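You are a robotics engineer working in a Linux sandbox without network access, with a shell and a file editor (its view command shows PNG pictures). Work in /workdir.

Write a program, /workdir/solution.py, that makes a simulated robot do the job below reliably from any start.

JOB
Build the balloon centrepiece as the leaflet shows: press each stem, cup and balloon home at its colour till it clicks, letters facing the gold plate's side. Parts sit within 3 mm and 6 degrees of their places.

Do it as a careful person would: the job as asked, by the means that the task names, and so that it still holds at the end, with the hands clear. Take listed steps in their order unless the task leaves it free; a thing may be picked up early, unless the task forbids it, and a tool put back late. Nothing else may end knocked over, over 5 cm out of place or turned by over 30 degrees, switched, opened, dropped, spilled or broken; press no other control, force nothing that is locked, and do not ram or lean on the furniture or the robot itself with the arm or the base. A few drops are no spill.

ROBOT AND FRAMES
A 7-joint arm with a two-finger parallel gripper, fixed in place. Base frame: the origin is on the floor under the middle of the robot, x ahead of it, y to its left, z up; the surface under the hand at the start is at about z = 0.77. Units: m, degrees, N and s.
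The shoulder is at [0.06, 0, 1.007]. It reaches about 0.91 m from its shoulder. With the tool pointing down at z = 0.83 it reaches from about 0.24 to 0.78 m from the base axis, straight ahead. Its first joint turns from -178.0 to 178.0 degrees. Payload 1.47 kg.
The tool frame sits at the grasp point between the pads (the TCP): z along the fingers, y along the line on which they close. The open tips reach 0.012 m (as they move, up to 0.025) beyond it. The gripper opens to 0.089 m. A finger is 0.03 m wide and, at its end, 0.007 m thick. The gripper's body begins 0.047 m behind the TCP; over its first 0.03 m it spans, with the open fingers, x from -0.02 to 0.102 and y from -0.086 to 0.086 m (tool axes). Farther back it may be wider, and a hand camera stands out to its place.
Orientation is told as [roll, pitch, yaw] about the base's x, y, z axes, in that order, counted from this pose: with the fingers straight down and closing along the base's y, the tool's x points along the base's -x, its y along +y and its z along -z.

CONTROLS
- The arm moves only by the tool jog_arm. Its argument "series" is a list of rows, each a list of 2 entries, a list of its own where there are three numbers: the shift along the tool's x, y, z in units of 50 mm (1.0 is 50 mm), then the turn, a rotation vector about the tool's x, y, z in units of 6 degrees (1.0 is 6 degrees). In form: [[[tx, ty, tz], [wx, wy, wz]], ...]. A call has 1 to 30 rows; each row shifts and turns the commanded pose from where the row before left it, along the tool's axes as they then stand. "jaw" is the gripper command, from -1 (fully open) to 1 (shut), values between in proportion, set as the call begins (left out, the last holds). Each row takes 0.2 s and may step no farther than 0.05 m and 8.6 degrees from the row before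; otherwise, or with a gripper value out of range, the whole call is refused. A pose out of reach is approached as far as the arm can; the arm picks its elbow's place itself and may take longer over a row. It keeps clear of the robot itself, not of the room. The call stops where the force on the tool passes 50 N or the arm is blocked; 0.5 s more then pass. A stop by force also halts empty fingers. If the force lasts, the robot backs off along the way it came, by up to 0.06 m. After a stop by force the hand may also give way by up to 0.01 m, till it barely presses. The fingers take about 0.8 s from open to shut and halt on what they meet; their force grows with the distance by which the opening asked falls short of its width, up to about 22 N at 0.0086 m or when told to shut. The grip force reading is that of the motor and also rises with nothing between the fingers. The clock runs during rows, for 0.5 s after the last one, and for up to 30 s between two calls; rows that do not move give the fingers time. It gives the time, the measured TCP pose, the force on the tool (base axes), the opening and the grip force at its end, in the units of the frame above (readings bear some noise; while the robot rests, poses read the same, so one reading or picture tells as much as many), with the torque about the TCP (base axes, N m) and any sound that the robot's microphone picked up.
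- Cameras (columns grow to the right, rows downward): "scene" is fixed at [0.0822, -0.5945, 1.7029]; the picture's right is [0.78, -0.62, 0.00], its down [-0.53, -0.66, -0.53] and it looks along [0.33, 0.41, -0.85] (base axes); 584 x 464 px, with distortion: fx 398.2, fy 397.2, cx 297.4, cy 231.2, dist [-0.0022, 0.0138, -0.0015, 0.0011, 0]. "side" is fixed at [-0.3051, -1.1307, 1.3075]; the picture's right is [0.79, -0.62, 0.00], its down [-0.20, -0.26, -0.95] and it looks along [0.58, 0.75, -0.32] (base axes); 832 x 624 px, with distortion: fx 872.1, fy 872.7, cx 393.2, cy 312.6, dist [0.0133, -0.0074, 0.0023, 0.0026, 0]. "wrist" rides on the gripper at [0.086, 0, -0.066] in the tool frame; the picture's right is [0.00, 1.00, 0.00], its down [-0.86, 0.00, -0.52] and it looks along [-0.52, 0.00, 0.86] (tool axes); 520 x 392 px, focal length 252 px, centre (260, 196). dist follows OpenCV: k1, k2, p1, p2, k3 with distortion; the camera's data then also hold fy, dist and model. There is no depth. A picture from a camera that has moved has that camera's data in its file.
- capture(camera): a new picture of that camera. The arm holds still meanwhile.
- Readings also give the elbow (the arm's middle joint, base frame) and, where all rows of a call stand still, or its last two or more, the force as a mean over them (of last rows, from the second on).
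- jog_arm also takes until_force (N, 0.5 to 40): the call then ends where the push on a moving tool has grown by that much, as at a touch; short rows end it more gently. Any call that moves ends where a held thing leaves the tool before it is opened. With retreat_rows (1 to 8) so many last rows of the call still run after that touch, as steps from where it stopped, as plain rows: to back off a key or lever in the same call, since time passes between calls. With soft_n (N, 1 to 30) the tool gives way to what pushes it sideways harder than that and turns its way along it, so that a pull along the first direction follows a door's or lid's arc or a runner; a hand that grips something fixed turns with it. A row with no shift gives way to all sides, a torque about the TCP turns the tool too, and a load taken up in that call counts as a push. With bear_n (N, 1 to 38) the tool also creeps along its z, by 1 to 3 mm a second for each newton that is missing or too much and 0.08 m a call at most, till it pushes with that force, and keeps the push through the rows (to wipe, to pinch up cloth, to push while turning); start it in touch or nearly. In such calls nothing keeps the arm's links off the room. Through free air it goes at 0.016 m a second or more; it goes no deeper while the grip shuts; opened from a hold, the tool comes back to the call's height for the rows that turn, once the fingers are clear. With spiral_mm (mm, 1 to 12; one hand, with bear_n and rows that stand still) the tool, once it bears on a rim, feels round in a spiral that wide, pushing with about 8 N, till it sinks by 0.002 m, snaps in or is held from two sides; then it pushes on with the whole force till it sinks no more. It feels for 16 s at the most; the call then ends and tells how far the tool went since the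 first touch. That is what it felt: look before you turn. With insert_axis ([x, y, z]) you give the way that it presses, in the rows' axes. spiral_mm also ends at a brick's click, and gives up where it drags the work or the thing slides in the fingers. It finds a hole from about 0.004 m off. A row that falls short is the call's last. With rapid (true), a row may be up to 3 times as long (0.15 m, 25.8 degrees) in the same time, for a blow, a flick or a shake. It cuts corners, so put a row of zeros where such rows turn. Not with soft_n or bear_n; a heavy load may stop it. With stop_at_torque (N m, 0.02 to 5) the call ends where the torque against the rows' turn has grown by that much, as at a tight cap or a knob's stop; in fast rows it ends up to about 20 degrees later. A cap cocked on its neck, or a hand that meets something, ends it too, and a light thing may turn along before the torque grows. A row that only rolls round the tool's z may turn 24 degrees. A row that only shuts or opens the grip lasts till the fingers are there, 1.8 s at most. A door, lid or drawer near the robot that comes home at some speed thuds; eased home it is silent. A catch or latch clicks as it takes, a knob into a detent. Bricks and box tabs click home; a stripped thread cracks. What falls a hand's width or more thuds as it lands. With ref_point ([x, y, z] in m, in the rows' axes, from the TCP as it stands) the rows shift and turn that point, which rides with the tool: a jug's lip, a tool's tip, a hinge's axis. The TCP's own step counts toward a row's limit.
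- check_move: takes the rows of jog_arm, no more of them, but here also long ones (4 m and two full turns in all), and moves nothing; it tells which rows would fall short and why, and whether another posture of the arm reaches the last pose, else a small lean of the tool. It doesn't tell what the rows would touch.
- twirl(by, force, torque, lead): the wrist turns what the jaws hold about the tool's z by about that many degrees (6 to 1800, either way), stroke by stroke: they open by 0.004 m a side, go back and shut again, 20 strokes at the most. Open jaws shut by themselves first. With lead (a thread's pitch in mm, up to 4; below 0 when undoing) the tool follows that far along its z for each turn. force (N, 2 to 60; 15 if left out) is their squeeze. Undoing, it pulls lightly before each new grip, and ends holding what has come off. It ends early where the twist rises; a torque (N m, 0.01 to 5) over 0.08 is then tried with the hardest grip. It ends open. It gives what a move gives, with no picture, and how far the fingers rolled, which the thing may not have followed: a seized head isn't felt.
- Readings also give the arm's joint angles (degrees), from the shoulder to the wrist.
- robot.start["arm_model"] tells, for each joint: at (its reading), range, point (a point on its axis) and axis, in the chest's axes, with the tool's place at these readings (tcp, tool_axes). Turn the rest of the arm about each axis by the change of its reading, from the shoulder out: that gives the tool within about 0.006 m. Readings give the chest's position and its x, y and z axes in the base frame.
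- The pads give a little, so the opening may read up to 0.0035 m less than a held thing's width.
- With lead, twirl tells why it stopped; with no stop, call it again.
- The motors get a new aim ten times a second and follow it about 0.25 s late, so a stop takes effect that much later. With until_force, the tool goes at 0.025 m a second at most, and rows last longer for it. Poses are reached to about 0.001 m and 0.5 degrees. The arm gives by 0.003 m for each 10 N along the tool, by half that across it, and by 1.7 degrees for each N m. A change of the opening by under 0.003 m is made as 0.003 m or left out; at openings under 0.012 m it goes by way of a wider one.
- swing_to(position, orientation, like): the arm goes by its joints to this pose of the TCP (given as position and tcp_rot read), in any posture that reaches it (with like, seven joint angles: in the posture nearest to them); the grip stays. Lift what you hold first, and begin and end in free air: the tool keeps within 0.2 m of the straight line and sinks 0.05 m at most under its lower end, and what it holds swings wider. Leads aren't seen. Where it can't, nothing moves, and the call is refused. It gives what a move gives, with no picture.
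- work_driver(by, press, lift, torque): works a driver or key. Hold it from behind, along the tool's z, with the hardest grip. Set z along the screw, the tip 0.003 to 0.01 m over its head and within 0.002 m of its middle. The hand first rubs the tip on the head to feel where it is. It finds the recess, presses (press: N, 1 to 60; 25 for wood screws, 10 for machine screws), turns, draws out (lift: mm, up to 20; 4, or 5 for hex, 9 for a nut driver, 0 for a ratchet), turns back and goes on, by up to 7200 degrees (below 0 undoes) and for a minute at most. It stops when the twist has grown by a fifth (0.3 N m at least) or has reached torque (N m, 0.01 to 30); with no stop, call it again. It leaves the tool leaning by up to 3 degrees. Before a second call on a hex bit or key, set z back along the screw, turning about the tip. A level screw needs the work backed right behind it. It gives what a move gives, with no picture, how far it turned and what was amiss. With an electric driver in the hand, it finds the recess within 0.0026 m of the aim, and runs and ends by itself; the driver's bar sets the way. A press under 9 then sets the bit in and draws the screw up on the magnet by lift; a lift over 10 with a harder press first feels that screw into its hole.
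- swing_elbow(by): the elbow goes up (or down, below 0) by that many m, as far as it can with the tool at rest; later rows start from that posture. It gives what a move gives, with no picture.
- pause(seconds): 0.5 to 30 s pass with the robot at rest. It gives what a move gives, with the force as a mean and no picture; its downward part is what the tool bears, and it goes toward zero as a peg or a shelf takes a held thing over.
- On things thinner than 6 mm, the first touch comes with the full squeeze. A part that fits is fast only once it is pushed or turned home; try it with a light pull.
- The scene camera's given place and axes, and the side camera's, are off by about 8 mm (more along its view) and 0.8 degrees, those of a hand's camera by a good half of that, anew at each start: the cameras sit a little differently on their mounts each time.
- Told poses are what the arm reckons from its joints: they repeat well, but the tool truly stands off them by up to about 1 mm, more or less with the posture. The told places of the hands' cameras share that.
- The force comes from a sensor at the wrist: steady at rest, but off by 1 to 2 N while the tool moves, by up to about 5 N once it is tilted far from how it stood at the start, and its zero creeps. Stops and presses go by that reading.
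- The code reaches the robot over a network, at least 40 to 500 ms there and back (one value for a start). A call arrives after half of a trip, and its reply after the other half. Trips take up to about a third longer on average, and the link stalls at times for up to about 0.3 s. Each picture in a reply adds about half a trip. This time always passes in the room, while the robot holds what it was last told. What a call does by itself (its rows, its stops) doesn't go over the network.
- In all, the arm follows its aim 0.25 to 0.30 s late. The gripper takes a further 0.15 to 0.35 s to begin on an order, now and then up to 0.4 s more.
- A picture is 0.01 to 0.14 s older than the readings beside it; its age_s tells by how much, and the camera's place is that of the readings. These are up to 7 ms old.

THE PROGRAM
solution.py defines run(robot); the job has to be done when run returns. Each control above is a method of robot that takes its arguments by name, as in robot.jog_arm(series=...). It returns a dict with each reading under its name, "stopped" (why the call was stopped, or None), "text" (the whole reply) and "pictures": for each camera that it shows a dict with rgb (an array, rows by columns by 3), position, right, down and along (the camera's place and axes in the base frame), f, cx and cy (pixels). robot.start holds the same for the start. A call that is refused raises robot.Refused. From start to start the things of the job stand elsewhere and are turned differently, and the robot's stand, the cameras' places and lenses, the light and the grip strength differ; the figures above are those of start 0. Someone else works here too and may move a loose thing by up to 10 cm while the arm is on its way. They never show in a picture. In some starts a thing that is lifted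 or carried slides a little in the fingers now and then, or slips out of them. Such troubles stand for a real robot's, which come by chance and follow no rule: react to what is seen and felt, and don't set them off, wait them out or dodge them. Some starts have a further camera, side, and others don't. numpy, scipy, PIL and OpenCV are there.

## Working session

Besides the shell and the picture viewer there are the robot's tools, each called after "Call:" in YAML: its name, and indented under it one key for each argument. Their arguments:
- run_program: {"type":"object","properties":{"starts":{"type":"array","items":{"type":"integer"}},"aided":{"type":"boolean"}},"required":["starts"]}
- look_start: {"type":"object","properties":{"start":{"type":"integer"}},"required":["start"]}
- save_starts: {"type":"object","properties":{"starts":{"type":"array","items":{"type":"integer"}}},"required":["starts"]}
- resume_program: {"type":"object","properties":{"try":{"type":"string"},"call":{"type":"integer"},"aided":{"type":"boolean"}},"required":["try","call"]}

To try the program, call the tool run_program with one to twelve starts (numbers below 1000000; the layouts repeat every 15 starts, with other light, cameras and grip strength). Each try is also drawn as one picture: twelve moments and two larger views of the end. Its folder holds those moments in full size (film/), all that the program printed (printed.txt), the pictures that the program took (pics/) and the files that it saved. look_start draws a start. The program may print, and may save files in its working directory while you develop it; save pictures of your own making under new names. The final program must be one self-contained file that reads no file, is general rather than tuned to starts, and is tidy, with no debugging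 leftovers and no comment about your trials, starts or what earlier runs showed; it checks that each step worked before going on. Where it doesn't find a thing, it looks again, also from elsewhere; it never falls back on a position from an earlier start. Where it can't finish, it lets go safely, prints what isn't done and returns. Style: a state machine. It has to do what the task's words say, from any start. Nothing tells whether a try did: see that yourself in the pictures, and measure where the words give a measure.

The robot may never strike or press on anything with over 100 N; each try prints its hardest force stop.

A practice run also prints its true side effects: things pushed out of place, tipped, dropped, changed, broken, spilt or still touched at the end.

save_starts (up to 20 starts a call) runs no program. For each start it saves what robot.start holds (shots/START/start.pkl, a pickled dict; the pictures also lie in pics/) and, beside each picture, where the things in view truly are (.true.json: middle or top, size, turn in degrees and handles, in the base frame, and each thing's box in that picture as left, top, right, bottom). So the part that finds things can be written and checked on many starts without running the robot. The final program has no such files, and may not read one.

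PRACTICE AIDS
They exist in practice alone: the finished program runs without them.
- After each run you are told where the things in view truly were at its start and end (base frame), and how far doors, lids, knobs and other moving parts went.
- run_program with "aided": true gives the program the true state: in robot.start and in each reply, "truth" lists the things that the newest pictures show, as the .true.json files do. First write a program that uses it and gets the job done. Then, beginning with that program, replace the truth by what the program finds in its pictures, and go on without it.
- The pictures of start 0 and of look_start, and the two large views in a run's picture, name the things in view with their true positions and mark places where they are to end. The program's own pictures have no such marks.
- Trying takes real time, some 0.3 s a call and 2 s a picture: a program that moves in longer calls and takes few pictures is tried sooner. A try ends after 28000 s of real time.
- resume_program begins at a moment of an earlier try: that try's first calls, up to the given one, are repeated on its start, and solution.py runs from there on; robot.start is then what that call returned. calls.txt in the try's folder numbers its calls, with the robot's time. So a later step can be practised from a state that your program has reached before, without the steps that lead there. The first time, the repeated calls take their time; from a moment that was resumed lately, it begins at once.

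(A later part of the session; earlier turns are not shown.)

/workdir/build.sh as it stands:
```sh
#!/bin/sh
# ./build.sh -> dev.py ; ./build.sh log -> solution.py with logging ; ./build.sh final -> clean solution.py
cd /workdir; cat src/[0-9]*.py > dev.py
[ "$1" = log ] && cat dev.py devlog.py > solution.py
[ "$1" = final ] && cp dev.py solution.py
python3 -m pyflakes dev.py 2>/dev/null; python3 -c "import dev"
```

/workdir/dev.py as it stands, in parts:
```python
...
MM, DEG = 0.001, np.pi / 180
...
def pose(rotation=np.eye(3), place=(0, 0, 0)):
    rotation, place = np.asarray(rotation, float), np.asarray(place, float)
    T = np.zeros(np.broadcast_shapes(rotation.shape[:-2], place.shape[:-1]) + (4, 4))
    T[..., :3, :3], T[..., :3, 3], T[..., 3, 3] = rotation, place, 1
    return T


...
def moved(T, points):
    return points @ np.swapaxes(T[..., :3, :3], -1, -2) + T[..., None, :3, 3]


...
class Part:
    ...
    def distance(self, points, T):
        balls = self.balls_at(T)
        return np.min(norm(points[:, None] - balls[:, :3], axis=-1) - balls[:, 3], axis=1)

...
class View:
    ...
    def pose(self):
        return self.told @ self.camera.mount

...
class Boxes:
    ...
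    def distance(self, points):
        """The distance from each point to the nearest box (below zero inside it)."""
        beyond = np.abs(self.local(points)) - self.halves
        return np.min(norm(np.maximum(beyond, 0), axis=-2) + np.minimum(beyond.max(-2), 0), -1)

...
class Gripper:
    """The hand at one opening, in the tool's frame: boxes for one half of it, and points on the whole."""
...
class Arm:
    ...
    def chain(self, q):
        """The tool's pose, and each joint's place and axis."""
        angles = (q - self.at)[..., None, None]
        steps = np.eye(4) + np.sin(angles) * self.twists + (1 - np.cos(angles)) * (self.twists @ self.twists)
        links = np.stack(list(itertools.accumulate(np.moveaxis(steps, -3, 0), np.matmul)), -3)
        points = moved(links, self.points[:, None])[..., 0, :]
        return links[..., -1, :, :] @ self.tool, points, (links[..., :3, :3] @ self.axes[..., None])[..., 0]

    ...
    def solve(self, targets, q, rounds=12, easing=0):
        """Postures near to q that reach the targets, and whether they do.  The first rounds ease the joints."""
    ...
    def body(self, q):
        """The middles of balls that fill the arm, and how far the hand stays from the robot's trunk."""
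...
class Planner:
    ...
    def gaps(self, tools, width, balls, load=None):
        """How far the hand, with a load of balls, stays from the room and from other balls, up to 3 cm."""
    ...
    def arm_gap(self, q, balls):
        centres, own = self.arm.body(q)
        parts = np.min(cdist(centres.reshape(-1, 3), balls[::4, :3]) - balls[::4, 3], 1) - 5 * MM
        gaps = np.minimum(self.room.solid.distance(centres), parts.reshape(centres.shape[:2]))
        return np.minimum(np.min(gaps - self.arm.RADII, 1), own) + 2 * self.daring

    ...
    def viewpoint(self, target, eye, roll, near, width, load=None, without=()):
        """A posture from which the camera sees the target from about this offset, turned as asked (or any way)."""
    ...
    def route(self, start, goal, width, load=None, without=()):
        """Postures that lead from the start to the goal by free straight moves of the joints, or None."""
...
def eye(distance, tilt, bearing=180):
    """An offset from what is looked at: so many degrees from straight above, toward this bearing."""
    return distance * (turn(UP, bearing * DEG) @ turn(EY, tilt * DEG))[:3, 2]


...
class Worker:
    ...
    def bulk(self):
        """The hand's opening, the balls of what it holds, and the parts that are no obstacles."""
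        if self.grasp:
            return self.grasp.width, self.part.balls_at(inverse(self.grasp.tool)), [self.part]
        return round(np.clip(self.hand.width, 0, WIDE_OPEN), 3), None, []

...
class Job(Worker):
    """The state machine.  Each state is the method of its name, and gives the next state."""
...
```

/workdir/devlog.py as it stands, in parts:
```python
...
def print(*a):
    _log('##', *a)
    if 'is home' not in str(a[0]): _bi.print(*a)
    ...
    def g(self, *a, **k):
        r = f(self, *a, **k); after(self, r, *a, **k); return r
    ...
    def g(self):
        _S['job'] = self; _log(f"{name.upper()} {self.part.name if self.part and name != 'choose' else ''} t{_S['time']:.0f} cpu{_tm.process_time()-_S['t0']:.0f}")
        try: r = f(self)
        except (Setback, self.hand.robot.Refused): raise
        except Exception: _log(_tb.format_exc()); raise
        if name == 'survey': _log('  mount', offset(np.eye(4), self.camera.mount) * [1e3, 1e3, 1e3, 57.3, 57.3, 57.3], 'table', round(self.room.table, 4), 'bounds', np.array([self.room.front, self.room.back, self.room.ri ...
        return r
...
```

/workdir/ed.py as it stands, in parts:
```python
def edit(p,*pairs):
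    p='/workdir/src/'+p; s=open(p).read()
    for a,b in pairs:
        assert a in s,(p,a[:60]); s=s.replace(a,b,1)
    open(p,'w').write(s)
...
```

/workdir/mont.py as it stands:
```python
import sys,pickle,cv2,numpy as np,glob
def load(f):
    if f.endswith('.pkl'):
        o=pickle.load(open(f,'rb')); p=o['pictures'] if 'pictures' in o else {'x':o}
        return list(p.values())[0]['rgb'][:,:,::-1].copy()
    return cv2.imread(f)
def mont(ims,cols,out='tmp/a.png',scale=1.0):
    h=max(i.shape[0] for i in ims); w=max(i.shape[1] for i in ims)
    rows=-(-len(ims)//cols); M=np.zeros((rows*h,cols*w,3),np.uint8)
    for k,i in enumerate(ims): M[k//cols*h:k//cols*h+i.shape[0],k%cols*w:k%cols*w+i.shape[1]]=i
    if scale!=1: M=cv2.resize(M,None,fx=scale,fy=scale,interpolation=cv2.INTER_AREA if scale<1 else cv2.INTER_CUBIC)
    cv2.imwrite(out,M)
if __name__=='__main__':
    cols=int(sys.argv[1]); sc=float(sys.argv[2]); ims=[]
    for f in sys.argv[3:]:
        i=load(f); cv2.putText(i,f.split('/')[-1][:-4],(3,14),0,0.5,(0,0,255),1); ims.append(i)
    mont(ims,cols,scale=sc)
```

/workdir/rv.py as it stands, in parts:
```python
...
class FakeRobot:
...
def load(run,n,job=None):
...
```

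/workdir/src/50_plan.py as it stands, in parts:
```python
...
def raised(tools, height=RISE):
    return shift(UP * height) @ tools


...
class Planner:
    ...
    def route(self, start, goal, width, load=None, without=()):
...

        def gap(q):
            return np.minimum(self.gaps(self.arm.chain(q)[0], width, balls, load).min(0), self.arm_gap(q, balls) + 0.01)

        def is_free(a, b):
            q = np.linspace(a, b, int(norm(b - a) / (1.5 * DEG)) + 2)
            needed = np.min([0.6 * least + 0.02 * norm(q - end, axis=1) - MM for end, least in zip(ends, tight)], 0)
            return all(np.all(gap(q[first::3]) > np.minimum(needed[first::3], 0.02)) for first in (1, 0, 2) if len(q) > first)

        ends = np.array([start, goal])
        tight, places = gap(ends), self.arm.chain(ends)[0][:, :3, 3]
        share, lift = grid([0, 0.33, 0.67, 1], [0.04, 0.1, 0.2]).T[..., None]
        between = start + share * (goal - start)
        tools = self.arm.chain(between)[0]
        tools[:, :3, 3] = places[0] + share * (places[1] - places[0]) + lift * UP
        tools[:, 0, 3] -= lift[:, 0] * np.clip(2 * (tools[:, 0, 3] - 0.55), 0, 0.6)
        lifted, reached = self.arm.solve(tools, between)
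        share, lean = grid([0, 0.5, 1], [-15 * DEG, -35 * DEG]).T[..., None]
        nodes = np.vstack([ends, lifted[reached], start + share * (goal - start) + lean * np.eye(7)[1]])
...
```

```bash
cd /workdir && sed -n 290,540p src/70_job.py; cat rv.py; cat devlog.py
```

```text
class State(enum.Enum):
    SURVEY, CHOOSE, FIND, PICK, SEAT, PARK, ALIGN, PRESS, INSPECT, RECOVER, GIVE_UP, DONE = range(12)


class Job(Worker):
    """The state machine.  Each state is the method of its name, and gives the next state."""

    def __init__(self, robot):
        super().__init__(robot)
        self.move, self.surveyed, self.setbacks = None, False, 0

    def run(self):
        state = State.SURVEY
        for count in itertools.count():
            if state is State.DONE:
                return
            try:
                state = getattr(self, state.name.lower())() if count != MOST_STATES else State.GIVE_UP
            except (Setback, self.hand.robot.Refused) as trouble:
                print(f"{state.name.lower()}: {trouble}")
                self.setbacks += 1
                state = State.DONE if state is State.GIVE_UP else State.RECOVER if self.setbacks < 50 else State.GIVE_UP

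    def survey(self):
        """Finds the weight, calibrates the camera on it, and maps the table and the parts."""
        hand, room = self.hand, self.room
        room.racks = []
        high = self.overview()
        weight = spot_weight(high, room.table + WEIGHT_SIZE[2])
        if weight is None:
            raise Setback("the weight is not to be seen")
        weight = calibrate(self.camera, weight, high, 0.014)
        balance_white(self.camera, weight, high)
        room.place_weight(weight)
        plan = Map(high, room.table + 3 * MM)
        room.find_racks(plan)
        room.find_bounds(plan)
        first = np.sign(hand.pose[1, 3])
        racks = sorted((rack[:3, 3] + UP * 0.02 for rack in room.racks), key=lambda place: -first * place[1])
        views = high + self.look_around(racks[0], 0.27)
        views += self.look(weight[:3, 3], (eye(0.3, 35, 90 * first), -np.pi / 2 * first), (eye(0.27, 5), -np.pi / 2 * first),
                           (eye(0.28, 30), 0), (eye(0.27, 5), np.pi / 2 * first), (eye(0.3, 35, -90 * first), np.pi / 2 * first))
        views += self.look_around(racks[1], 0.27)
        weight = calibrate(self.camera, weight, views, 0.01)
        balance_white(self.camera, weight, views)
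        room.table = weight[2, 3] - WEIGHT_SIZE[2]
        room.place_weight(weight)
        if not self.fit_weight(views, weight, MM):
            raise Setback("the views disagree about the weight")
        if not (room.find_racks(Map(views, room.table + 4 * MM)) and room.find_bounds(Map(high, room.table + 2 * MM))):
            raise Setback("the racks or the leaflet are not to be seen")
        self.search(views, TABLE_LOW, TABLE_HIGH, 0.76)
        self.surveyed = True
        return State.CHOOSE

    def choose(self):
        """Takes the next part of the leaflet's current step, or one that is in its way."""
        steps = ([part for part in self.parts if part.kind is kind and part.colour in colours and not part.mounted]
                 for kind, colours in LEAFLET_STEPS)
        wanted = next(filter(None, steps), None)
        if not wanted:
            return State.INSPECT
        self.mind_missing()
        for self.part in self.missing() + [part for part in wanted if part.pose is None or not part.sure]:
            return State.FIND
        for self.part in wanted:
            if self.is_set(self.part):
                return State.ALIGN
        self.planner.daring = min(min(part.failures for part in wanted) * 0.4 * MM, 1.6 * MM)
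        self.move = self.planner.next_move(wanted, self.hand.joints)
        if self.move.part is None:
            raise Setback(f"the hand cannot get at the {self.part.name}")
        self.part = self.move.part
        return State.PICK

    def find(self):
        part = self.part
        part.unfound = False
        for place in self.hiding_places(part):
            self.search_near(place)
            if part.pose is not None and not part.sure:
                self.search_near(part.pose[:3, 3])
            if part.pose is not None and part.sure:
                return State.CHOOSE
        part.failures += 3
        part.unfound = True
        raise Setback(f"the {part.name} is not to be found")

    def pick(self):
        hand, part, grasp, planned = self.hand, self.part, self.move.grasp, self.move.rest
        if self.planner.gaps(hand.pose[None], grasp.opening, self.planner.balls()).min() > 3 * MM:
            hand.jaws(grasp.opening)
        self.travel(self.move.posture)
        if abs(hand.width - grasp.opening) > 2 * MM:
            hand.jaws(grasp.opening)
        part.pose, views = planned, [self.view()]
        for other in self.planner.loose(part):
            if norm(other.pose[:3, 3] - planned[:3, 3]) < 0.11:
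                self.recheck(other, views)
        seen = self.recheck(part, views)
        if self.missing():
            return State.CHOOSE
        if not seen:
            if not self.search_near(planned[:3, 3]):
                return State.CHOOSE
            self.travel(self.move.posture)
            hand.jaws(grasp.opening)
        change = offset(planned @ grasp.contact, part.pose @ grasp.contact)
        if norm(change[:3]) > 4 * MM or norm(change[3:]) > 8 * DEG:
            return State.CHOOSE
        tool = part.pose @ grasp.tool
        lowest = [moved(T, Gripper(grasp.width).points)[:, 2].min() for T in (planned @ grasp.tool, tool)]
        self.close_on(raised(tool, max(lowest[0] - lowest[1] - 0.5 * MM, 0)), grasp.width)
        tool = inverse(part.pose) @ hand.pose
        self.grasp = dataclasses.replace(grasp, tool=tool @ shift(EY * (inverse(tool) @ grasp.contact)[1, 3]))
        hand.glide(self.planner.lifting(part, self.grasp), stride=5 * MM)
        self.follow_load()
        self.planner.daring += 0.8 * MM
        return State.SEAT if self.move.direct else State.PARK

    def seat(self):
        """Carries the held part over its hole, measures both, and sets it in."""
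        hand, part = self.hand, self.part
        part.clicks, misses = hand.clicks, 0
        for _ in range(5):
            plan = self.planner.setting(part, self.grasp, hand.joints)
            if plan is None:
                break
            self.travel(plan[1])
            seat, view = inverse(self.room.weight) @ plan[0], self.view()
            planned = self.grasp.tool
            if not self.fit_weight([view], self.room.weight, 1.5 * MM):
                self.find_weight()
                continue
            if self.look_in_hand(view):
                return State.PARK
            if norm(offset(planned, self.grasp.tool) * [1, 1, 1, 0.04, 0.04, 0.04]) > 4 * MM:
                continue
            if self.insert(self.room.weight @ seat):
                part.pose = self.room.weight @ seat
                self.let_go(self.grasp.opening)
                return State.ALIGN
            hand.glide(raised(hand.pose, part.depth + 8 * MM), stride=5 * MM)
            misses += 1
            if misses == 2:
                break
        part.failures += 1
        return State.PARK

    def park(self):
        """Lays the held part down on free table."""
        part = self.part
        part.parkings += 1
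        self.look_in_hand(self.view())
        plan = self.planner.parking(part, self.grasp, self.hand.joints)
        if plan is None:
            raise Setback(f"there is nowhere to lay the {part.name}")
        self.travel(plan[1])
        self.hand.glide(raised(plan[0] @ self.grasp.tool, -6 * MM), stride=1.5 * MM, until_force=3)
        self.hand.glide(raised(self.hand.pose, 0.8 * MM))
        self.follow_load()
        self.let_go(self.grasp.opening)
        part.covariance = spread(3 * MM, 10 * DEG)
        self.search_near(part.pose[:3, 3])
        return State.CHOOSE

    def align(self):
        """Turns a set balloon till its letter faces the weight's long side."""
        part = self.part
        for _ in range(4 if part.kind is Kind.BALLOON else 0):
            views = self.look(part.pose[:3, 3], (eye(0.2, 20), None))
            self.fit_weight(views, self.room.weight, MM)
            if not (self.measure_set(part, views) and self.is_set(part)):
                raise Setback(f"the {part.name} does not stand in its cup")
            yaw = yaw_of(part, self.room.weight)
            if abs(yaw) < 2.5 * DEG:
                break
            self.twist(part, -yaw)
        return State.INSPECT if part.mounted else State.PRESS

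    def press(self):
        """Presses the set part with the fingertips till it clicks."""
        hand, part = self.hand, self.part
        home = self.room.weight @ part.home
        part.pose = aimed(UP, part.pose[:3, 1], home[:3, 3])
        plan = self.planner.pressing(part, hand.joints)
        if plan is None:
            raise Setback(f"the {part.name} cannot be pressed")
        tool, opening, posture = plan
        hand.jaws(opening)
        self.travel(posture)
        hand.settle(raised(tool, 0.012), until_force=5)
        for force, depth in ((18, 0.017), (30, 0.028)):
            hand.glide(raised(tool, -depth), stride=MM, until_force=force)
            height = hand.pose[2, 3] - tool[2, 3]
            if hand.clicks > part.clicks or height < -6 * MM:
                break
        hand.glide(raised(hand.pose, 0.012), backed(raised(tool, 0.005), 0.05), stride=0.01)
        if hand.clicks == part.clicks and not (abs(height) < 3 * MM and part.failures > 1):
            raise Setback(f"the {part.name} has not clicked")
        part.mounted = True
        print(f"{part.name} is home")
        return State.CHOOSE

    def inspect(self):
        """Checks that every part stands in its place, and that every letter faces the right way."""
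        middle = self.room.weight[:3, 3] + UP * 0.12
        views = self.look(middle, (eye(0.27, 55), None), (eye(0.26, 25, 130), None), (eye(0.26, 25, 230), None))
        self.fit_weight(views, self.room.weight, MM)
        for self.part in self.parts:
            if self.part.kind is Kind.BALLOON and self.part.failures < MOST_FAILURES:
                if not self.measure_set(self.part, views) or abs(yaw_of(self.part, self.room.weight)) > 3.5 * DEG:
                    self.part.failures += 3
                    return State.ALIGN
        print("The centrepiece is built.")
        return State.DONE

    def recover(self):
        """Gets the hand clear after a setback, and looks again at what it was working on."""
        hand, part = self.hand, self.part
        if not self.surveyed:
            return State.SURVEY if self.setbacks < 4 else State.GIVE_UP
        part.failures += 1
        if part.failures > MOST_FAILURES:
            return State.GIVE_UP
        if self.grasp:
            hand.glide(raised(hand.pose, 0.03), until_force=8)
            self.follow_load()
            return State.SEAT if self.move.direct and part.failures % 3 else State.PARK
        if self.planner.gaps(hand.pose[None], self.bulk()[0], self.planner.balls()).min() < 0.01:
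            self.let_go(min(hand.width + 0.01, WIDE_OPEN))
        if part.pose is not None and not part.mounted:
            if self.is_set(part):
                self.find_weight()
            part.covariance = spread(2 * MM, 5 * DEG)
            self.search_near(part.pose[:3, 3])
        return State.CHOOSE

    def give_up(self):
        left = [part.name for part in self.parts if not part.mounted]
        print("Not done:", ", ".join(left) or "the check of the finished piece")
        if self.grasp:
            self.park()
        self.hand.glide(raised(self.hand.pose, 0.05), until_force=8)
        return State.DONE


def run(robot):
    Job(robot).run()
# replay helpers: rebuild the job's state at a saved picture
from dv import *
import dev
from mont import mont
class FakeRobot:
    class Refused(Exception): pass
    def __init__(s,start): s.start=start
def start_of(run):
    n=int(run.rstrip('/').split('start')[-1]); return pickle.load(open(f'/workdir/shots/{n%15}/start.pkl','rb'))
def rundir(r):
    return r if '/' in str(r) else glob.glob(f'/workdir/runs/{r}' if '_' in str(r) else f'/workdir/runs/{int(r):03d}_*')[0]
def load(run,n,job=None):
    run=rundir(run); o=pickle.load(open(f'{run}/v{n:03d}.pkl','rb'))
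    j=job
    if j is None:
        j=Job(FakeRobot(start_of(run)))
        j.camera.mount=o['mount']; j.camera.gains=o['gains']; j.room.__dict__.update(o['room']); j.room.place_weight(j.room.weight)
        for p,(T,C,m) in zip(j.parts,o['parts']): p.pose,p.covariance,p.mounted=T,C,m
        j.grasp=o['grasp'] and Grasp(**o['grasp']); j.part=None if o['part'] is None else j.parts[o['part']]
        j.hand.pose=o['pose']; j.hand.joints=o['joints']; j.hand.width=o['width']
    fingers=[moved(o['pose'],c) for c in Gripper(o['width']).fingers]
    v=View(o['pictures']['wrist'],j.camera,fingers); v.name=f'v{n}'; v.o=o; v.truth={t['name']:t for t in o.get('truth',[])}
    return j,v
def views(run,ns,state=None):
    j=load(run,state or ns[-1])[0]; return j,[load(run,n,j)[1] for n in ns]
def P(j,name): return next(p for p in j.parts if p.name==name)
def inhand(run,ns,size=300):
    ims=[]
    for n in ns:
        j,v=load(run,n); T=j.hand.pose@inverse(j.grasp.tool); sp=max(j.part.top,-j.part.foot)*1.2
        ims.append([crop_fit(v,j.part.shape,T,T[:3,3],size,sp,l) for l in (False,True)])
    mont([i[0] for i in ims]+[i[1] for i in ims],len(ims))


# ---- development logging (never part of the final build)
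import pickle as _pk, time as _tm, traceback as _tb, builtins as _bi
_L = open('log.txt', 'w'); _S = {'n': 0, 'truth': {}, 'job': None, 't0': _tm.process_time(), 'call': 0}
np.set_printoptions(precision=1, suppress=True, linewidth=250)
def _log(*a): _L.write(' '.join(map(str, a)) + '\n'); _L.flush()
def print(*a):
    _log('##', *a)
    if 'is home' not in str(a[0]): _bi.print(*a)
_NM = {Kind.STEM: 'balloon stem', Kind.CUP: 'balloon cup', Kind.BALLOON: 'foil balloon'}; _OFF = {Kind.STEM: 0, Kind.CUP: .018, Kind.BALLOON: .012}
def _err(p, T=None):
    T = p.pose if T is None else T; t = _S['truth'].get(f'{COLOURS[p.colour]} {_NM[p.kind]}')
    if T is None: return 'lost'
    if t is None: return ''
    return f"err{(T[:3,3]-T[:3,2]*_OFF[p.kind]-t['centre'])*1e3} tilt {np.arccos(min(1,T[2,2]))/DEG:.1f}/{t['tilt']}"
def _wrap(cls, name, after):
    f = getattr(cls, name)
    def g(self, *a, **k):
        r = f(self, *a, **k); after(self, r, *a, **k); return r
    setattr(cls, name, g)
def _read(self, r, reply):
    _S['time'] = reply['time_s']; _S['call'] += 1
    if reply.get('heard'): _log('     heard', reply['heard'])
_wrap(Hand, 'read', _read)
def _gl(s, r, *t, **k):
    _log(f"   {'dab' if len(t) == 3 else 'glide'} c{_S['call']-1} miss{(s.pose[:3,3]-t[-1][:3,3])*1e3} F{s.force} w{s.width*1e3:.1f}", k.get('until_force', ''), (s.stopped or '')[:17], (t[-1][:2, 3] * 1e3) if len(t) == 3 else '')
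_wrap(Hand, 'glide', _gl)
_ins = Worker.insert
def _ins2(s, seat):
    c = _S['call']; r = _ins(s, seat); _log(f"  insert {s.part.name} {r} calls {_S['call']-c} at", (s.hand.pose @ inverse(s.grasp.tool) - seat)[:3, 3] * 1e3); return r
Worker.insert = _ins2
def _sw(s, r, T, q):
    if not r: _log('   swing REFUSED', np.degrees(s.joints), np.degrees(q))
    else:
        e = norm(np.diff(_S['job'].arm.body(np.array([s.joints, q]))[0], axis=0), axis=-1).max()
        if e > .02 or norm(s.pose[:3, 3] - T[:3, 3]) > .002: _log(f'   swing off {e*1e3:.0f}', np.degrees(q), np.degrees(s.joints - q), (s.pose[:3, 3] - T[:3, 3]) * 1e3)
_wrap(Hand, 'swing', _sw)
_wrap(Hand, 'jaws', lambda s, r, w: _log(f'   jaws {w*1e3:.1f} -> {s.width*1e3:.1f} F{s.force}'))
def _picture(self):
    o = self.robot.capture(camera='wrist'); _S['call'] += 1; _S['n'] += 1; j = _S['job']
    _S['truth'] = {**_S['truth'], **{t['name']: t for t in o.get('truth', [])}}
    o['pose'] = self.pose; o['width'] = j.bulk()[0]; o['mount'] = j.camera.mount; o['gains'] = j.camera.gains; o['room'] = dict(j.room.__dict__, solid=None, screens=None)
    o['parts'] = [(p.pose, p.covariance, p.mounted) for p in j.parts]; o['grasp'] = j.grasp and dict(j.grasp.__dict__); o['part'] = j.part and j.parts.index(j.part); o['joints'] = self.joints
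    _pk.dump(o, open(f"v{_S['n']:03d}.pkl", 'wb')); _log(f"   v{_S['n']:03d} c{_S['call']-1}")
    return o['pictures']['wrist']
Hand.picture = _picture
_fit = fit
def fit(*a, **k):
    r = _fit(*a, **k); _S['share'] = r[2]; _S.setdefault('shares', []).append(round(float(r[2]), 2)); return r
def _fw(s, r, *a):
    t = _S['truth'].get('balloon weight'); W = s.room.weight
    _log(f"  weight {r} share {_S['share']:.2f} at {W[:3,3]*1e3} yaw {np.arctan2(W[1,0],W[0,0])/DEG:.1f}", t and (t['centre'], t['yaw']))
_wrap(Worker, 'fit_weight', _fw)
_wrap(Worker, 'recheck', lambda s, r, p, v: (p is s.part or not r) and _log(f"  recheck {p.name} {r} {_S['share']:.2f}", _err(p)))
_wrap(Worker, 'measure_set', lambda s, r, p, v: _log(f"  set {p.name} {_S['share']:.2f} off{(inverse(s.room.weight@p.home)@p.pose)[:3,3]*1e3} yaw {yaw_of(p,s.room.weight)/DEG:.1f}", _err(p)))
_lih = Worker.look_in_hand
def _lih2(s, v):
    g = s.grasp; _S['shares'] = []; e = _err(s.part, s.hand.pose @ inverse(g.tool)); r = _lih(s, v); d = offset(inverse(g.tool) @ g.contact, inverse(s.grasp.tool) @ g.contact)
    _log(f"  inhand {_S['shares']}{' SLIP' if r else ''} shift{d[:3]*1e3} turn{d[3:]/DEG} before {e} after", _err(s.part)); return r
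Worker.look_in_hand = _lih2
_fp = find_parts
def find_parts(parts, *a):
    r = _fp(parts, *a)
    for p in parts: _log('  found', p.name, '--' if p not in r else f'{r[p][2]:.2f} {r[p][0][:3,3]*1e3} {_err(p, r[p][0])}')
    return r
def _nm(s, m, *a):
    if m.part:
        g = m.grasp; ac = lambda x: np.arccos(np.clip(x, -1, 1)) / DEG
        _log(f"  move {m.part.name} direct={m.direct} c{m.cost:.1f} w{g.width*1e3:.0f} phi{ac(-g.tool[2,2]):.0f} psi{90-ac(g.tool[2,1]):.0f} pick{ac(-(m.rest@g.tool)[2,2]):.0f} cam{'+' if g.tool[2,0]>0 else '-'} parttilt{ac(m.rest[2,2]):.0f}")
_wrap(Planner, 'next_move', _nm)
def _state(name):
    f = getattr(Job, name)
    def g(self):
        _S['job'] = self; _log(f"{name.upper()} {self.part.name if self.part and name != 'choose' else ''} t{_S['time']:.0f} cpu{_tm.process_time()-_S['t0']:.0f}")
        try: r = f(self)
        except (Setback, self.hand.robot.Refused): raise
        except Exception: _log(_tb.format_exc()); raise
        if name == 'survey': _log('  mount', offset(np.eye(4), self.camera.mount) * [1e3, 1e3, 1e3, 57.3, 57.3, 57.3], 'table', round(self.room.table, 4), 'bounds', np.array([self.room.front, self.room.back, self.room.right, self.room.left]) * 1e3, len(self.room.tall_things))
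        return r
    setattr(Job, name, g)
for _s in State:
    if _s is not State.DONE: _state(_s.name.lower())
```

```bash
cd /workdir && ls shots; cat > tmp/t60.py <<'E'
from rv import *
import sys
for n in sys.argv[1:]:
    st=pickle.load(open(f'/workdir/shots/{n}/start.pkl','rb'))
    j=Job(FakeRobot(st)); h=j.hand
    low=moved(h.pose, Gripper(j.bulk()[0]).points)[:,2].min()-j.room.table
    balls=j.planner.balls()
    print(n,'pose',h.pose[:3,3].round(3),'low',round(low,3),'gaps',j.planner.gaps(h.pose[None],j.bulk()[0],balls).ravel().round(3),'model',j.planner.gaps(j.arm.chain(h.joints[None])[0],j.bulk()[0],balls).ravel().round(3),'arm',j.planner.arm_gap(h.joints[None],balls).round(3), np.degrees(h.joints).round())
    sides = np.array([0.36, 0.12, -0.12, -0.36]) * (1 if h.pose[1, 3] > 0 else -1)
    q=h.joints
    for side,tilt in zip(sides,(12,5,14,12)):
        p=j.planner.viewpoint(np.array([0.45 + 0.45 * np.tan(tilt * DEG), side, j.room.table]), eye(0.46,tilt),0,q,*j.bulk())
        if p is None: print('  none'); continue
        r=j.planner.route(q,p,*j.bulk())
        print('  ',np.degrees(p).round(), j.arm.chain(p[None])[0][0,:3,3].round(3), None if r is None else len(r))
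        q=p
E
PYTHONPATH=/workdir python3 tmp/t60.py 10009; cat runs/024_start10009/log.txt | head -30
```

```text
0
1
10
10009
11
12
13
13007
14
2
3
4
5
6
7
8
9
SURVEY  t0 cpu0
## survey: there is no free route
RECOVER  t0 cpu0
SURVEY  t0 cpu0
## survey: there is no free route
RECOVER  t0 cpu1
SURVEY  t0 cpu1
## survey: there is no free route
RECOVER  t0 cpu1
SURVEY  t0 cpu1
## survey: there is no free route
RECOVER  t0 cpu1
GIVE_UP  t0 cpu1
## Not done: pink stem, orange stem, teal stem, purple stem, blue stem, pink cup, orange cup, teal cup, purple cup, blue cup, pink balloon, orange balloon, teal balloon, purple balloon, blue balloon
   glide c1 miss[-0.3  0.3  0.1] F[0.1 0.1 0.1] w88.9 8  Traceback (most recent call last):
  File "/workdir/tmp/t60.py", line 1, in <module>
    from rv import *
  File "/workdir/rv.py", line 2, in <module>
    from dv import *
  File "/workdir/dv.py", line 3, in <module>
    from dev import *
  File "/workdir/dev.py", line 15, in <module>
    import cv2
ModuleNotFoundError: No module named 'cv2'
```

```bash
cd /workdir && echo $PYTHONPATH; which python3; PYTHONPATH=/workdir:$PYTHONPATH python3 tmp/t60.py 10009
```

```text
/bin/python3
10009 pose [ 0.37 -0.06  1.09] low 0.309 gaps [0.02 0.03] model [0.02 0.03] arm [-0.03] [-109.  -74.   42.  120.   47.  119.  112.]
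   [-56. -11.  -1. 118.  44.  55. -76.] [ 0.43 -0.36  1.11] None
   [-37. -45.   8. 141.  28.  54. -41.] [ 0.42 -0.12  1.12] 2
   [-13. -54.  30. 150.  22.  36.   3.] [0.44 0.12 1.11] 2
   [ 43. -12.  12. 118. -41.  53.  75.] [0.43 0.36 1.11] 2
```

Call:
save_starts:
  starts: [20000,20001,20002,20003,20004,20005,20006,20007,20008,20009,20010,20011,20012,20013,20014,20015,20016,20017,20018,20019]

```text
shots/20000: start.pkl, pics/000_scene.true.json, pics/000_wrist.true.json, pics/000_side.true.json
shots/20001: start.pkl, pics/000_scene.true.json, pics/000_wrist.true.json, pics/000_side.true.json
shots/20002: start.pkl, pics/000_scene.true.json, pics/000_wrist.true.json, pics/000_side.true.json
shots/20003: start.pkl, pics/000_scene.true.json, pics/000_wrist.true.json, pics/000_side.true.json
shots/20004: start.pkl, pics/000_scene.true.json, pics/000_wrist.true.json, pics/000_side.true.json
shots/20005: start.pkl, pics/000_scene.true.json, pics/000_wrist.true.json, pics/000_side.true.json
shots/20006: start.pkl, pics/000_scene.true.json, pics/000_wrist.true.json, pics/000_side.true.json
shots/20007: start.pkl, pics/000_scene.true.json, pics/000_wrist.true.json, pics/000_side.true.json
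shots/20008: start.pkl, pics/000_scene.true.json, pics/000_wrist.true.json, pics/000_side.true.json
shots/20009: start.pkl, pics/000_scene.true.json, pics/000_wrist.true.json, pics/000_side.true.json
shots/20010: start.pkl, pics/000_scene.true.json, pics/000_wrist.true.json, pics/000_side.true.json
shots/20011: start.pkl, pics/000_scene.true.json, pics/000_wrist.true.json, pics/000_side.true.json
shots/20012: start.pkl, pics/000_scene.true.json, pics/000_wrist.true.json, pics/000_side.true.json
shots/20013: start.pkl, pics/000_scene.true.json, pics/000_wrist.true.json, pics/000_side.true.json
shots/20014: start.pkl, pics/000_scene.true.json, pics/000_wrist.true.json, pics/000_side.true.json
shots/20015: start.pkl, pics/000_scene.true.json, pics/000_wrist.true.json, pics/000_side.true.json
shots/20016: start.pkl, pics/000_scene.true.json, pics/000_wrist.true.json, pics/000_side.true.json
shots/20017: start.pkl, pics/000_scene.true.json, pics/000_wrist.true.json, pics/000_side.true.json
shots/20018: start.pkl, pics/000_scene.true.json, pics/000_wrist.true.json, pics/000_side.true.json
shots/20019: start.pkl, pics/000_scene.true.json, pics/000_wrist.true.json, pics/000_side.true.json
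```

View /workdir/shots/10009/pics/000_scene.png

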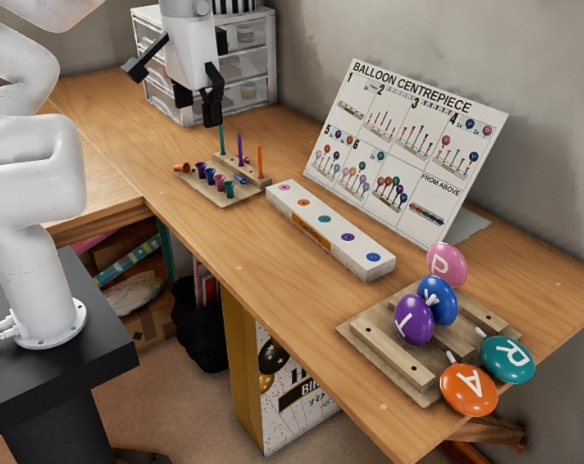

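```bash
cd /workdir && cat > tmp/t61.py <<'E'
from rv import *
import sys,os
for n in sorted(os.listdir('shots'),key=int):
    st=pickle.load(open(f'/workdir/shots/{n}/start.pkl','rb'))
    j=Job(FakeRobot(st)); h=j.hand
    low=moved(h.pose, Gripper(j.bulk()[0]).points)[:,2].min()-j.room.table
    balls=j.planner.balls()
    c,own=j.arm.body(h.joints[None]); g=j.room.solid.distance(c)[0]-j.arm.RADII
    sides = np.array([0.36, 0.12, -0.12, -0.36]) * (1 if h.pose[1, 3] > 0 else -1)
    side,tilt=sides[0],12
    p=j.planner.viewpoint(np.array([0.45 + 0.45 * np.tan(tilt * DEG), side, j.room.table]), eye(0.46,tilt),0,h.joints,*j.bulk())
    r=j.planner.route(h.joints,p,*j.bulk())
    print(n,int(n)%15,h.pose[:3,3].round(2),np.array(st['tcp_rot']),'low %.3f'%low,'own %.3f room %.3f(%d)'%(own[0],g.min(),g.argmin()), np.degrees(h.joints).round(), np.array(st['chest position']).round(2), None if r is None else len(r))
E
python3 tmp/t61.py
```

```text
0 0 [0.41 0.28 1.12] [0. 0. 0.] low 0.335 own 0.278 room 0.132(0) [  38.   -5.    0.   98.    0.   87. -142.] [-0.   -0.    1.01] 3
1 1 [0.37 0.11 1.08] [0. 0. 0.] low 0.297 own 0.170 room 0.133(12) [  69.  -37.  -35.  124.  -20.   88. -139.] [0.   0.   1.01] 3
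2 2 [0.39 0.03 1.09] [0. 0. 0.] low 0.308 own 0.168 room 0.139(0) [  75.  -48.  -44.  121.  -31.   97. -141.] [-0.    0.    1.01] 2
3 3 [ 0.39 -0.03  1.05] [0. 0. 0.] low 0.266 own 0.150 room 0.102(12) [  67.  -52.  -47.  128.  -36.   93. -148.] [-0.   -0.    1.01] None
4 4 [ 0.49 -0.2   1.03] [ 0.1  0.1 -0.1] low 0.250 own 0.281 room 0.087(12) [-22.  -0.  -3. 106.   0.  74. 156.] [-0.   -0.    1.01] None
5 5 [0.25 0.42 1.09] [0.  0.1 0. ] low 0.305 own 0.313 room 0.128(0) [  66.   -3.    0.  100.    0.   82. -114.] [-0.    0.    1.01] 3
6 6 [0.37 0.12 1.1 ] [0. 0. 0.] low 0.318 own 0.182 room 0.142(0) [  70.  -35.  -33.  120.  -18.   90. -139.] [0.   0.   1.01] 2
7 7 [0.42 0.24 1.07] [0. 0. 0.] low 0.286 own 0.257 room 0.121(12) [  40.  -10.   -6.  111.   -1.   79. -145.] [0.   0.   1.01] None
8 8 [ 0.38 -0.11  1.07] [0. 0. 0.] low 0.292 own 0.168 room 0.128(0) [-84. -45.  43. 124.  29.  92. 130.] [-0.   -0.    1.01] 2
9 9 [0.4  0.02 1.06] [-0.2  0.1  0.2] low 0.282 own 0.166 room 0.118(12) [  77.  -50.  -48.  123.  -35.   94. -141.] [ 0.   -0.    1.01] None
10 10 [ 0.4  -0.15  1.08] [0. 0. 0.] low 0.298 own 0.204 room 0.134(12) [-33. -21.   7. 119.   2.  82. 153.] [ 0.   -0.    1.01] 3
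11 11 [ 0.4  -0.01  1.08] [0. 0. 0.] low 0.298 own 0.167 room 0.134(12) [  74.  -52.  -46.  122.  -35.   98. -144.] [ 0.   -0.    1.01] 2
12 12 [0.41 0.33 1.12] [ 0.   0.  -0.1] low 0.342 own 0.301 room 0.124(0) [  42.    1.    1.   90.    0.   89. -137.] [ 0.   -0.    1.01] 3
13 13 [0.39 0.01 1.08] [ 0.   0.  -0.1] low 0.295 own 0.162 room 0.111(3) [  82.  -57.  -47.  122.  -39.  102. -137.] [0.   0.   1.01] 2
14 14 [ 0.53 -0.08  1.02] [0. 0. 0.] low 0.239 own 0.263 room 0.054(2) [-113.  -47.   76.  106.   45.   89.  137.] [-0.   -0.    1.01] None
10009 4 [ 0.37 -0.06  1.09] [ 0.  -0.1  0. ] low 0.309 own 0.150 room -0.029(2) [-109.  -74.   42.  120.   47.  119.  112.] [ 0.   -0.    1.01] None
13007 2 [ 0.39 -0.19  1.1 ] [0. 0. 0.] low 0.313 own 0.225 room 0.149(0) [-39. -19.   7. 115.   2.  84. 148.] [-0.    0.    1.01] 3
20000 5 [0.49 0.07 1.03] [ 0.   0.  -0.1] low 0.252 own 0.243 room 0.088(12) [  94.  -32.  -68.  113.  -30.   82. -146.] [ 0.   -0.    1.01] None
20001 6 [0.39 0.05 1.12] [0. 0. 0.] low 0.336 own 0.182 room 0.135(0) [  79.  -46.  -42.  116.  -29.  100. -139.] [-0.   -0.    1.01] 2
20002 7 [ 0.36 -0.33  1.08] [0.  0.1 0. ] low 0.297 own 0.279 room 0.133(12) [-46.  -7.  -1. 106.  -0.  81. 133.] [ 0.   -0.    1.01] 3
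20003 8 [0.39 0.13 1.08] [0. 0. 0.] low 0.302 own 0.193 room 0.138(12) [  71.  -32.  -37.  120.  -18.   86. -140.] [-0.    0.    1.01] 3
20004 9 [ 0.43 -0.23  1.06] [0.  0.  0.1] low 0.274 own 0.258 room 0.110(12) [-35.  -9.   2. 112.   0.  77. 147.] [ 0.   -0.    1.01] None
20005 10 [0.38 0.25 1.13] [0. 0. 0.] low 0.346 own 0.254 room 0.141(0) [  41.  -12.   -2.  104.   -0.   89. -141.] [ 0.   -0.    1.01] 3
20006 11 [0.39 0.25 1.12] [0. 0. 0.] low 0.333 own 0.254 room 0.140(0) [  43.  -12.   -6.  105.   -1.   87. -142.] [0.   0.   1.01] 3
20007 12 [0.45 0.1  1.03] [0. 0. 0.] low 0.248 own 0.215 room 0.083(12) [  57.  -18.  -37.  121.  -11.   74. -155.] [0.   0.   1.01] None
20008 13 [0.44 0.31 1.06] [0. 0. 0.] low 0.273 own 0.298 room 0.109(12) [  37.    1.    2.  101.    0.   78. -141.] [-0.    0.    1.01] None
20009 14 [0.41 0.09 1.04] [0. 0. 0.] low 0.254 own 0.178 room 0.090(12) [  86.  -44.  -52.  125.  -33.   86. -134.] [-0.   -0.    1.01] None
20010 0 [0.39 0.05 1.05] [0. 0. 0.] low 0.272 own 0.153 room 0.108(12) [  75.  -47.  -45.  127.  -31.   90. -139.] [-0.   -0.    1.01] None
20011 1 [0.4  0.22 1.03] [0. 0. 0.] low 0.245 own 0.231 room 0.081(12) [  53.  -14.  -18.  121.   -4.   72. -143.] [0.   0.   1.01] None
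20012 2 [ 0.35 -0.19  1.11] [0. 0. 0.] low 0.324 own 0.203 room 0.158(0) [-35. -25.   1. 118.   0.  87. 146.] [-0.    0.    1.01] 3
20013 3 [0.34 0.31 1.11] [ 0.1 -0.1  0. ] low 0.330 own 0.268 room 0.138(0) [  45.  -11.    2.  105.    0.   86. -132.] [-0.   -0.    1.01] 3
20014 4 [ 0.29 -0.34  1.05] [0. 0. 0.] low 0.266 own 0.256 room 0.103(12) [-56. -14.   0. 118.   0.  76. 124.] [-0.   -0.    1.01] None
20015 5 [0.25 0.41 1.07] [0.  0.  0.1] low 0.291 own 0.301 room 0.127(12) [  64.   -6.    1.  106.    0.   80. -115.] [-0.   -0.    1.01] 3
20016 6 [0.43 0.19 1.02] [ 0.  -0.1  0. ] low 0.239 own 0.231 room 0.075(12) [  66.  -15.  -35.  120.   -9.   72. -145.] [-0.   -0.    1.01] None
20017 7 [0.36 0.4  1.09] [0.  0.  0.1] low 0.308 own 0.319 room 0.122(0) [  53.    4.    0.   92.    0.   84. -127.] [-0.   -0.    1.01] 3
20018 8 [0.28 0.33 1.06] [0.  0.  0.1] low 0.279 own 0.251 room 0.115(12) [  56.  -15.    0.  117.    0.   78. -123.] [-0.   -0.    1.01] None
20019 9 [0.36 0.15 1.12] [0.  0.  0.1] low 0.338 own 0.197 room 0.143(0) [  66.  -31.  -27.  116.  -14.   92. -138.] [-0.    0.    1.01] 2
```

```bash
cd /workdir && cat ed.py && python3 - <<'E'
from ed import *
edit('50_plan.py',('''        def gap(q):
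            return np.minimum(self.gaps(self.arm.chain(q)[0], width, balls, load).min(0), self.arm_gap(q, balls) + 0.01)
''','''        def all_gaps(q):
            return np.vstack([self.gaps(self.arm.chain(q)[0], width, balls, load), self.arm_gap(q, balls) + 0.01])

        def gap(q):
            """The least gap.  An overlap with the model at the start is forgiven on the way out of it."""
            return np.min(all_gaps(q) + overlap * np.maximum(1 - norm(q - start, axis=1), 0), 0)
'''),('''        ends = np.array([start, goal])
''','''        ends, overlap = np.array([start, goal]), np.maximum(-all_gaps(start[None]), 0)
'''))
E
./build.sh; cat > tmp/t61.py <<'E'
from rv import *
import sys,os,time
for n in sorted(os.listdir('shots'),key=int):
    st=pickle.load(open(f'/workdir/shots/{n}/start.pkl','rb'))
    j=Job(FakeRobot(st)); h=j.hand
    low=moved(h.pose, Gripper(j.bulk()[0]).points)[:,2].min()-j.room.table
    q=h.joints
    if low<j.room.headroom: q=j.arm.solve(raised(h.pose,j.room.headroom+.01-low)[None],q[None])[0][0]
    sides = np.array([0.36, 0.12, -0.12, -0.36]) * (1 if h.pose[1, 3] > 0 else -1)
    out=[];t=time.time()
    for side,tilt in zip(sides,(12,5,14,12)):
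        p=j.planner.viewpoint(np.array([0.45 + 0.45 * np.tan(tilt * DEG), side, j.room.table]), eye(0.46,tilt),0,q,*j.bulk())
        r=j.planner.route(q,p,*j.bulk()); q=p; out.append(None if r is None else len(r))
    print(n,out,round(time.time()-t,1),end=' | ')
E
python3 tmp/t61.py
```

```text
def edit(p,*pairs):
    p='/workdir/src/'+p; s=open(p).read()
    for a,b in pairs:
        assert a in s,(p,a[:60]); s=s.replace(a,b,1)
    open(p,'w').write(s)
def between(p,a,b,new):
    p='/workdir/src/'+p; s=open(p).read(); i=s.index(a); j=s.index(b,i) if b else len(s); open(p,'w').write(s[:i]+new+s[j:])
0 [3, 2, 2, 2] 0.2 | 1 [3, 2, 2, 2] 0.2 | 2 [2, 2, 2, 2] 0.2 | 3 [2, 2, 2, 2] 0.2 | 4 [3, 2, 2, 2] 0.2 | 5 [3, 2, 2, 2] 0.2 | 6 [2, 2, 2, 2] 0.2 | 7 [3, 2, 2, 2] 0.2 | 8 [2, 2, 2, 2] 0.2 | 9 [2, 2, 2, 2] 0.2 | 10 [3, 2, 2, 2] 0.2 | 11 [2, 2, 2, 2] 0.2 | 12 [3, 2, 2, 2] 0.2 | 13 [2, 2, 2, 2] 0.2 | 14 [2, 2, 2, 2] 0.2 | 10009 [2, 2, 2, 2] 0.2 | 13007 [3, 2, 2, 2] 0.2 | 20000 [2, 2, 2, 2] 0.2 | 20001 [2, 2, 2, 2] 0.2 | 20002 [3, 2, 2, 2] 0.2 | 20003 [3, 2, 2, 2] 0.2 | 20004 [3, 2, 2, 2] 0.2 | 20005 [3, 2, 2, 2] 0.2 | 20006 [3, 2, 2, 2] 0.2 | 20007 [3, 2, 2, 2] 0.2 | 20008 [3, 2, 2, 2] 0.2 | 20009 [2, 2, 2, 2] 0.2 | 20010 [2, 2, 2, 2] 0.2 | 20011 [3, 2, 2, 2] 0.2 | 20012 [3, 2, 2, 2] 0.2 | 20013 [3, 2, 2, 2] 0.2 | 20014 [3, 2, 2, 2] 0.2 | 20015 [3, 2, 2, 2] 0.2 | 20016 [3, 2, 2, 2] 0.2 | 20017 [3, 2, 2, 2] 0.2 | 20018 [3, 2, 2, 2] 0.2 | 20019 [2, 2, 2, 2] 0.2 | 
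```

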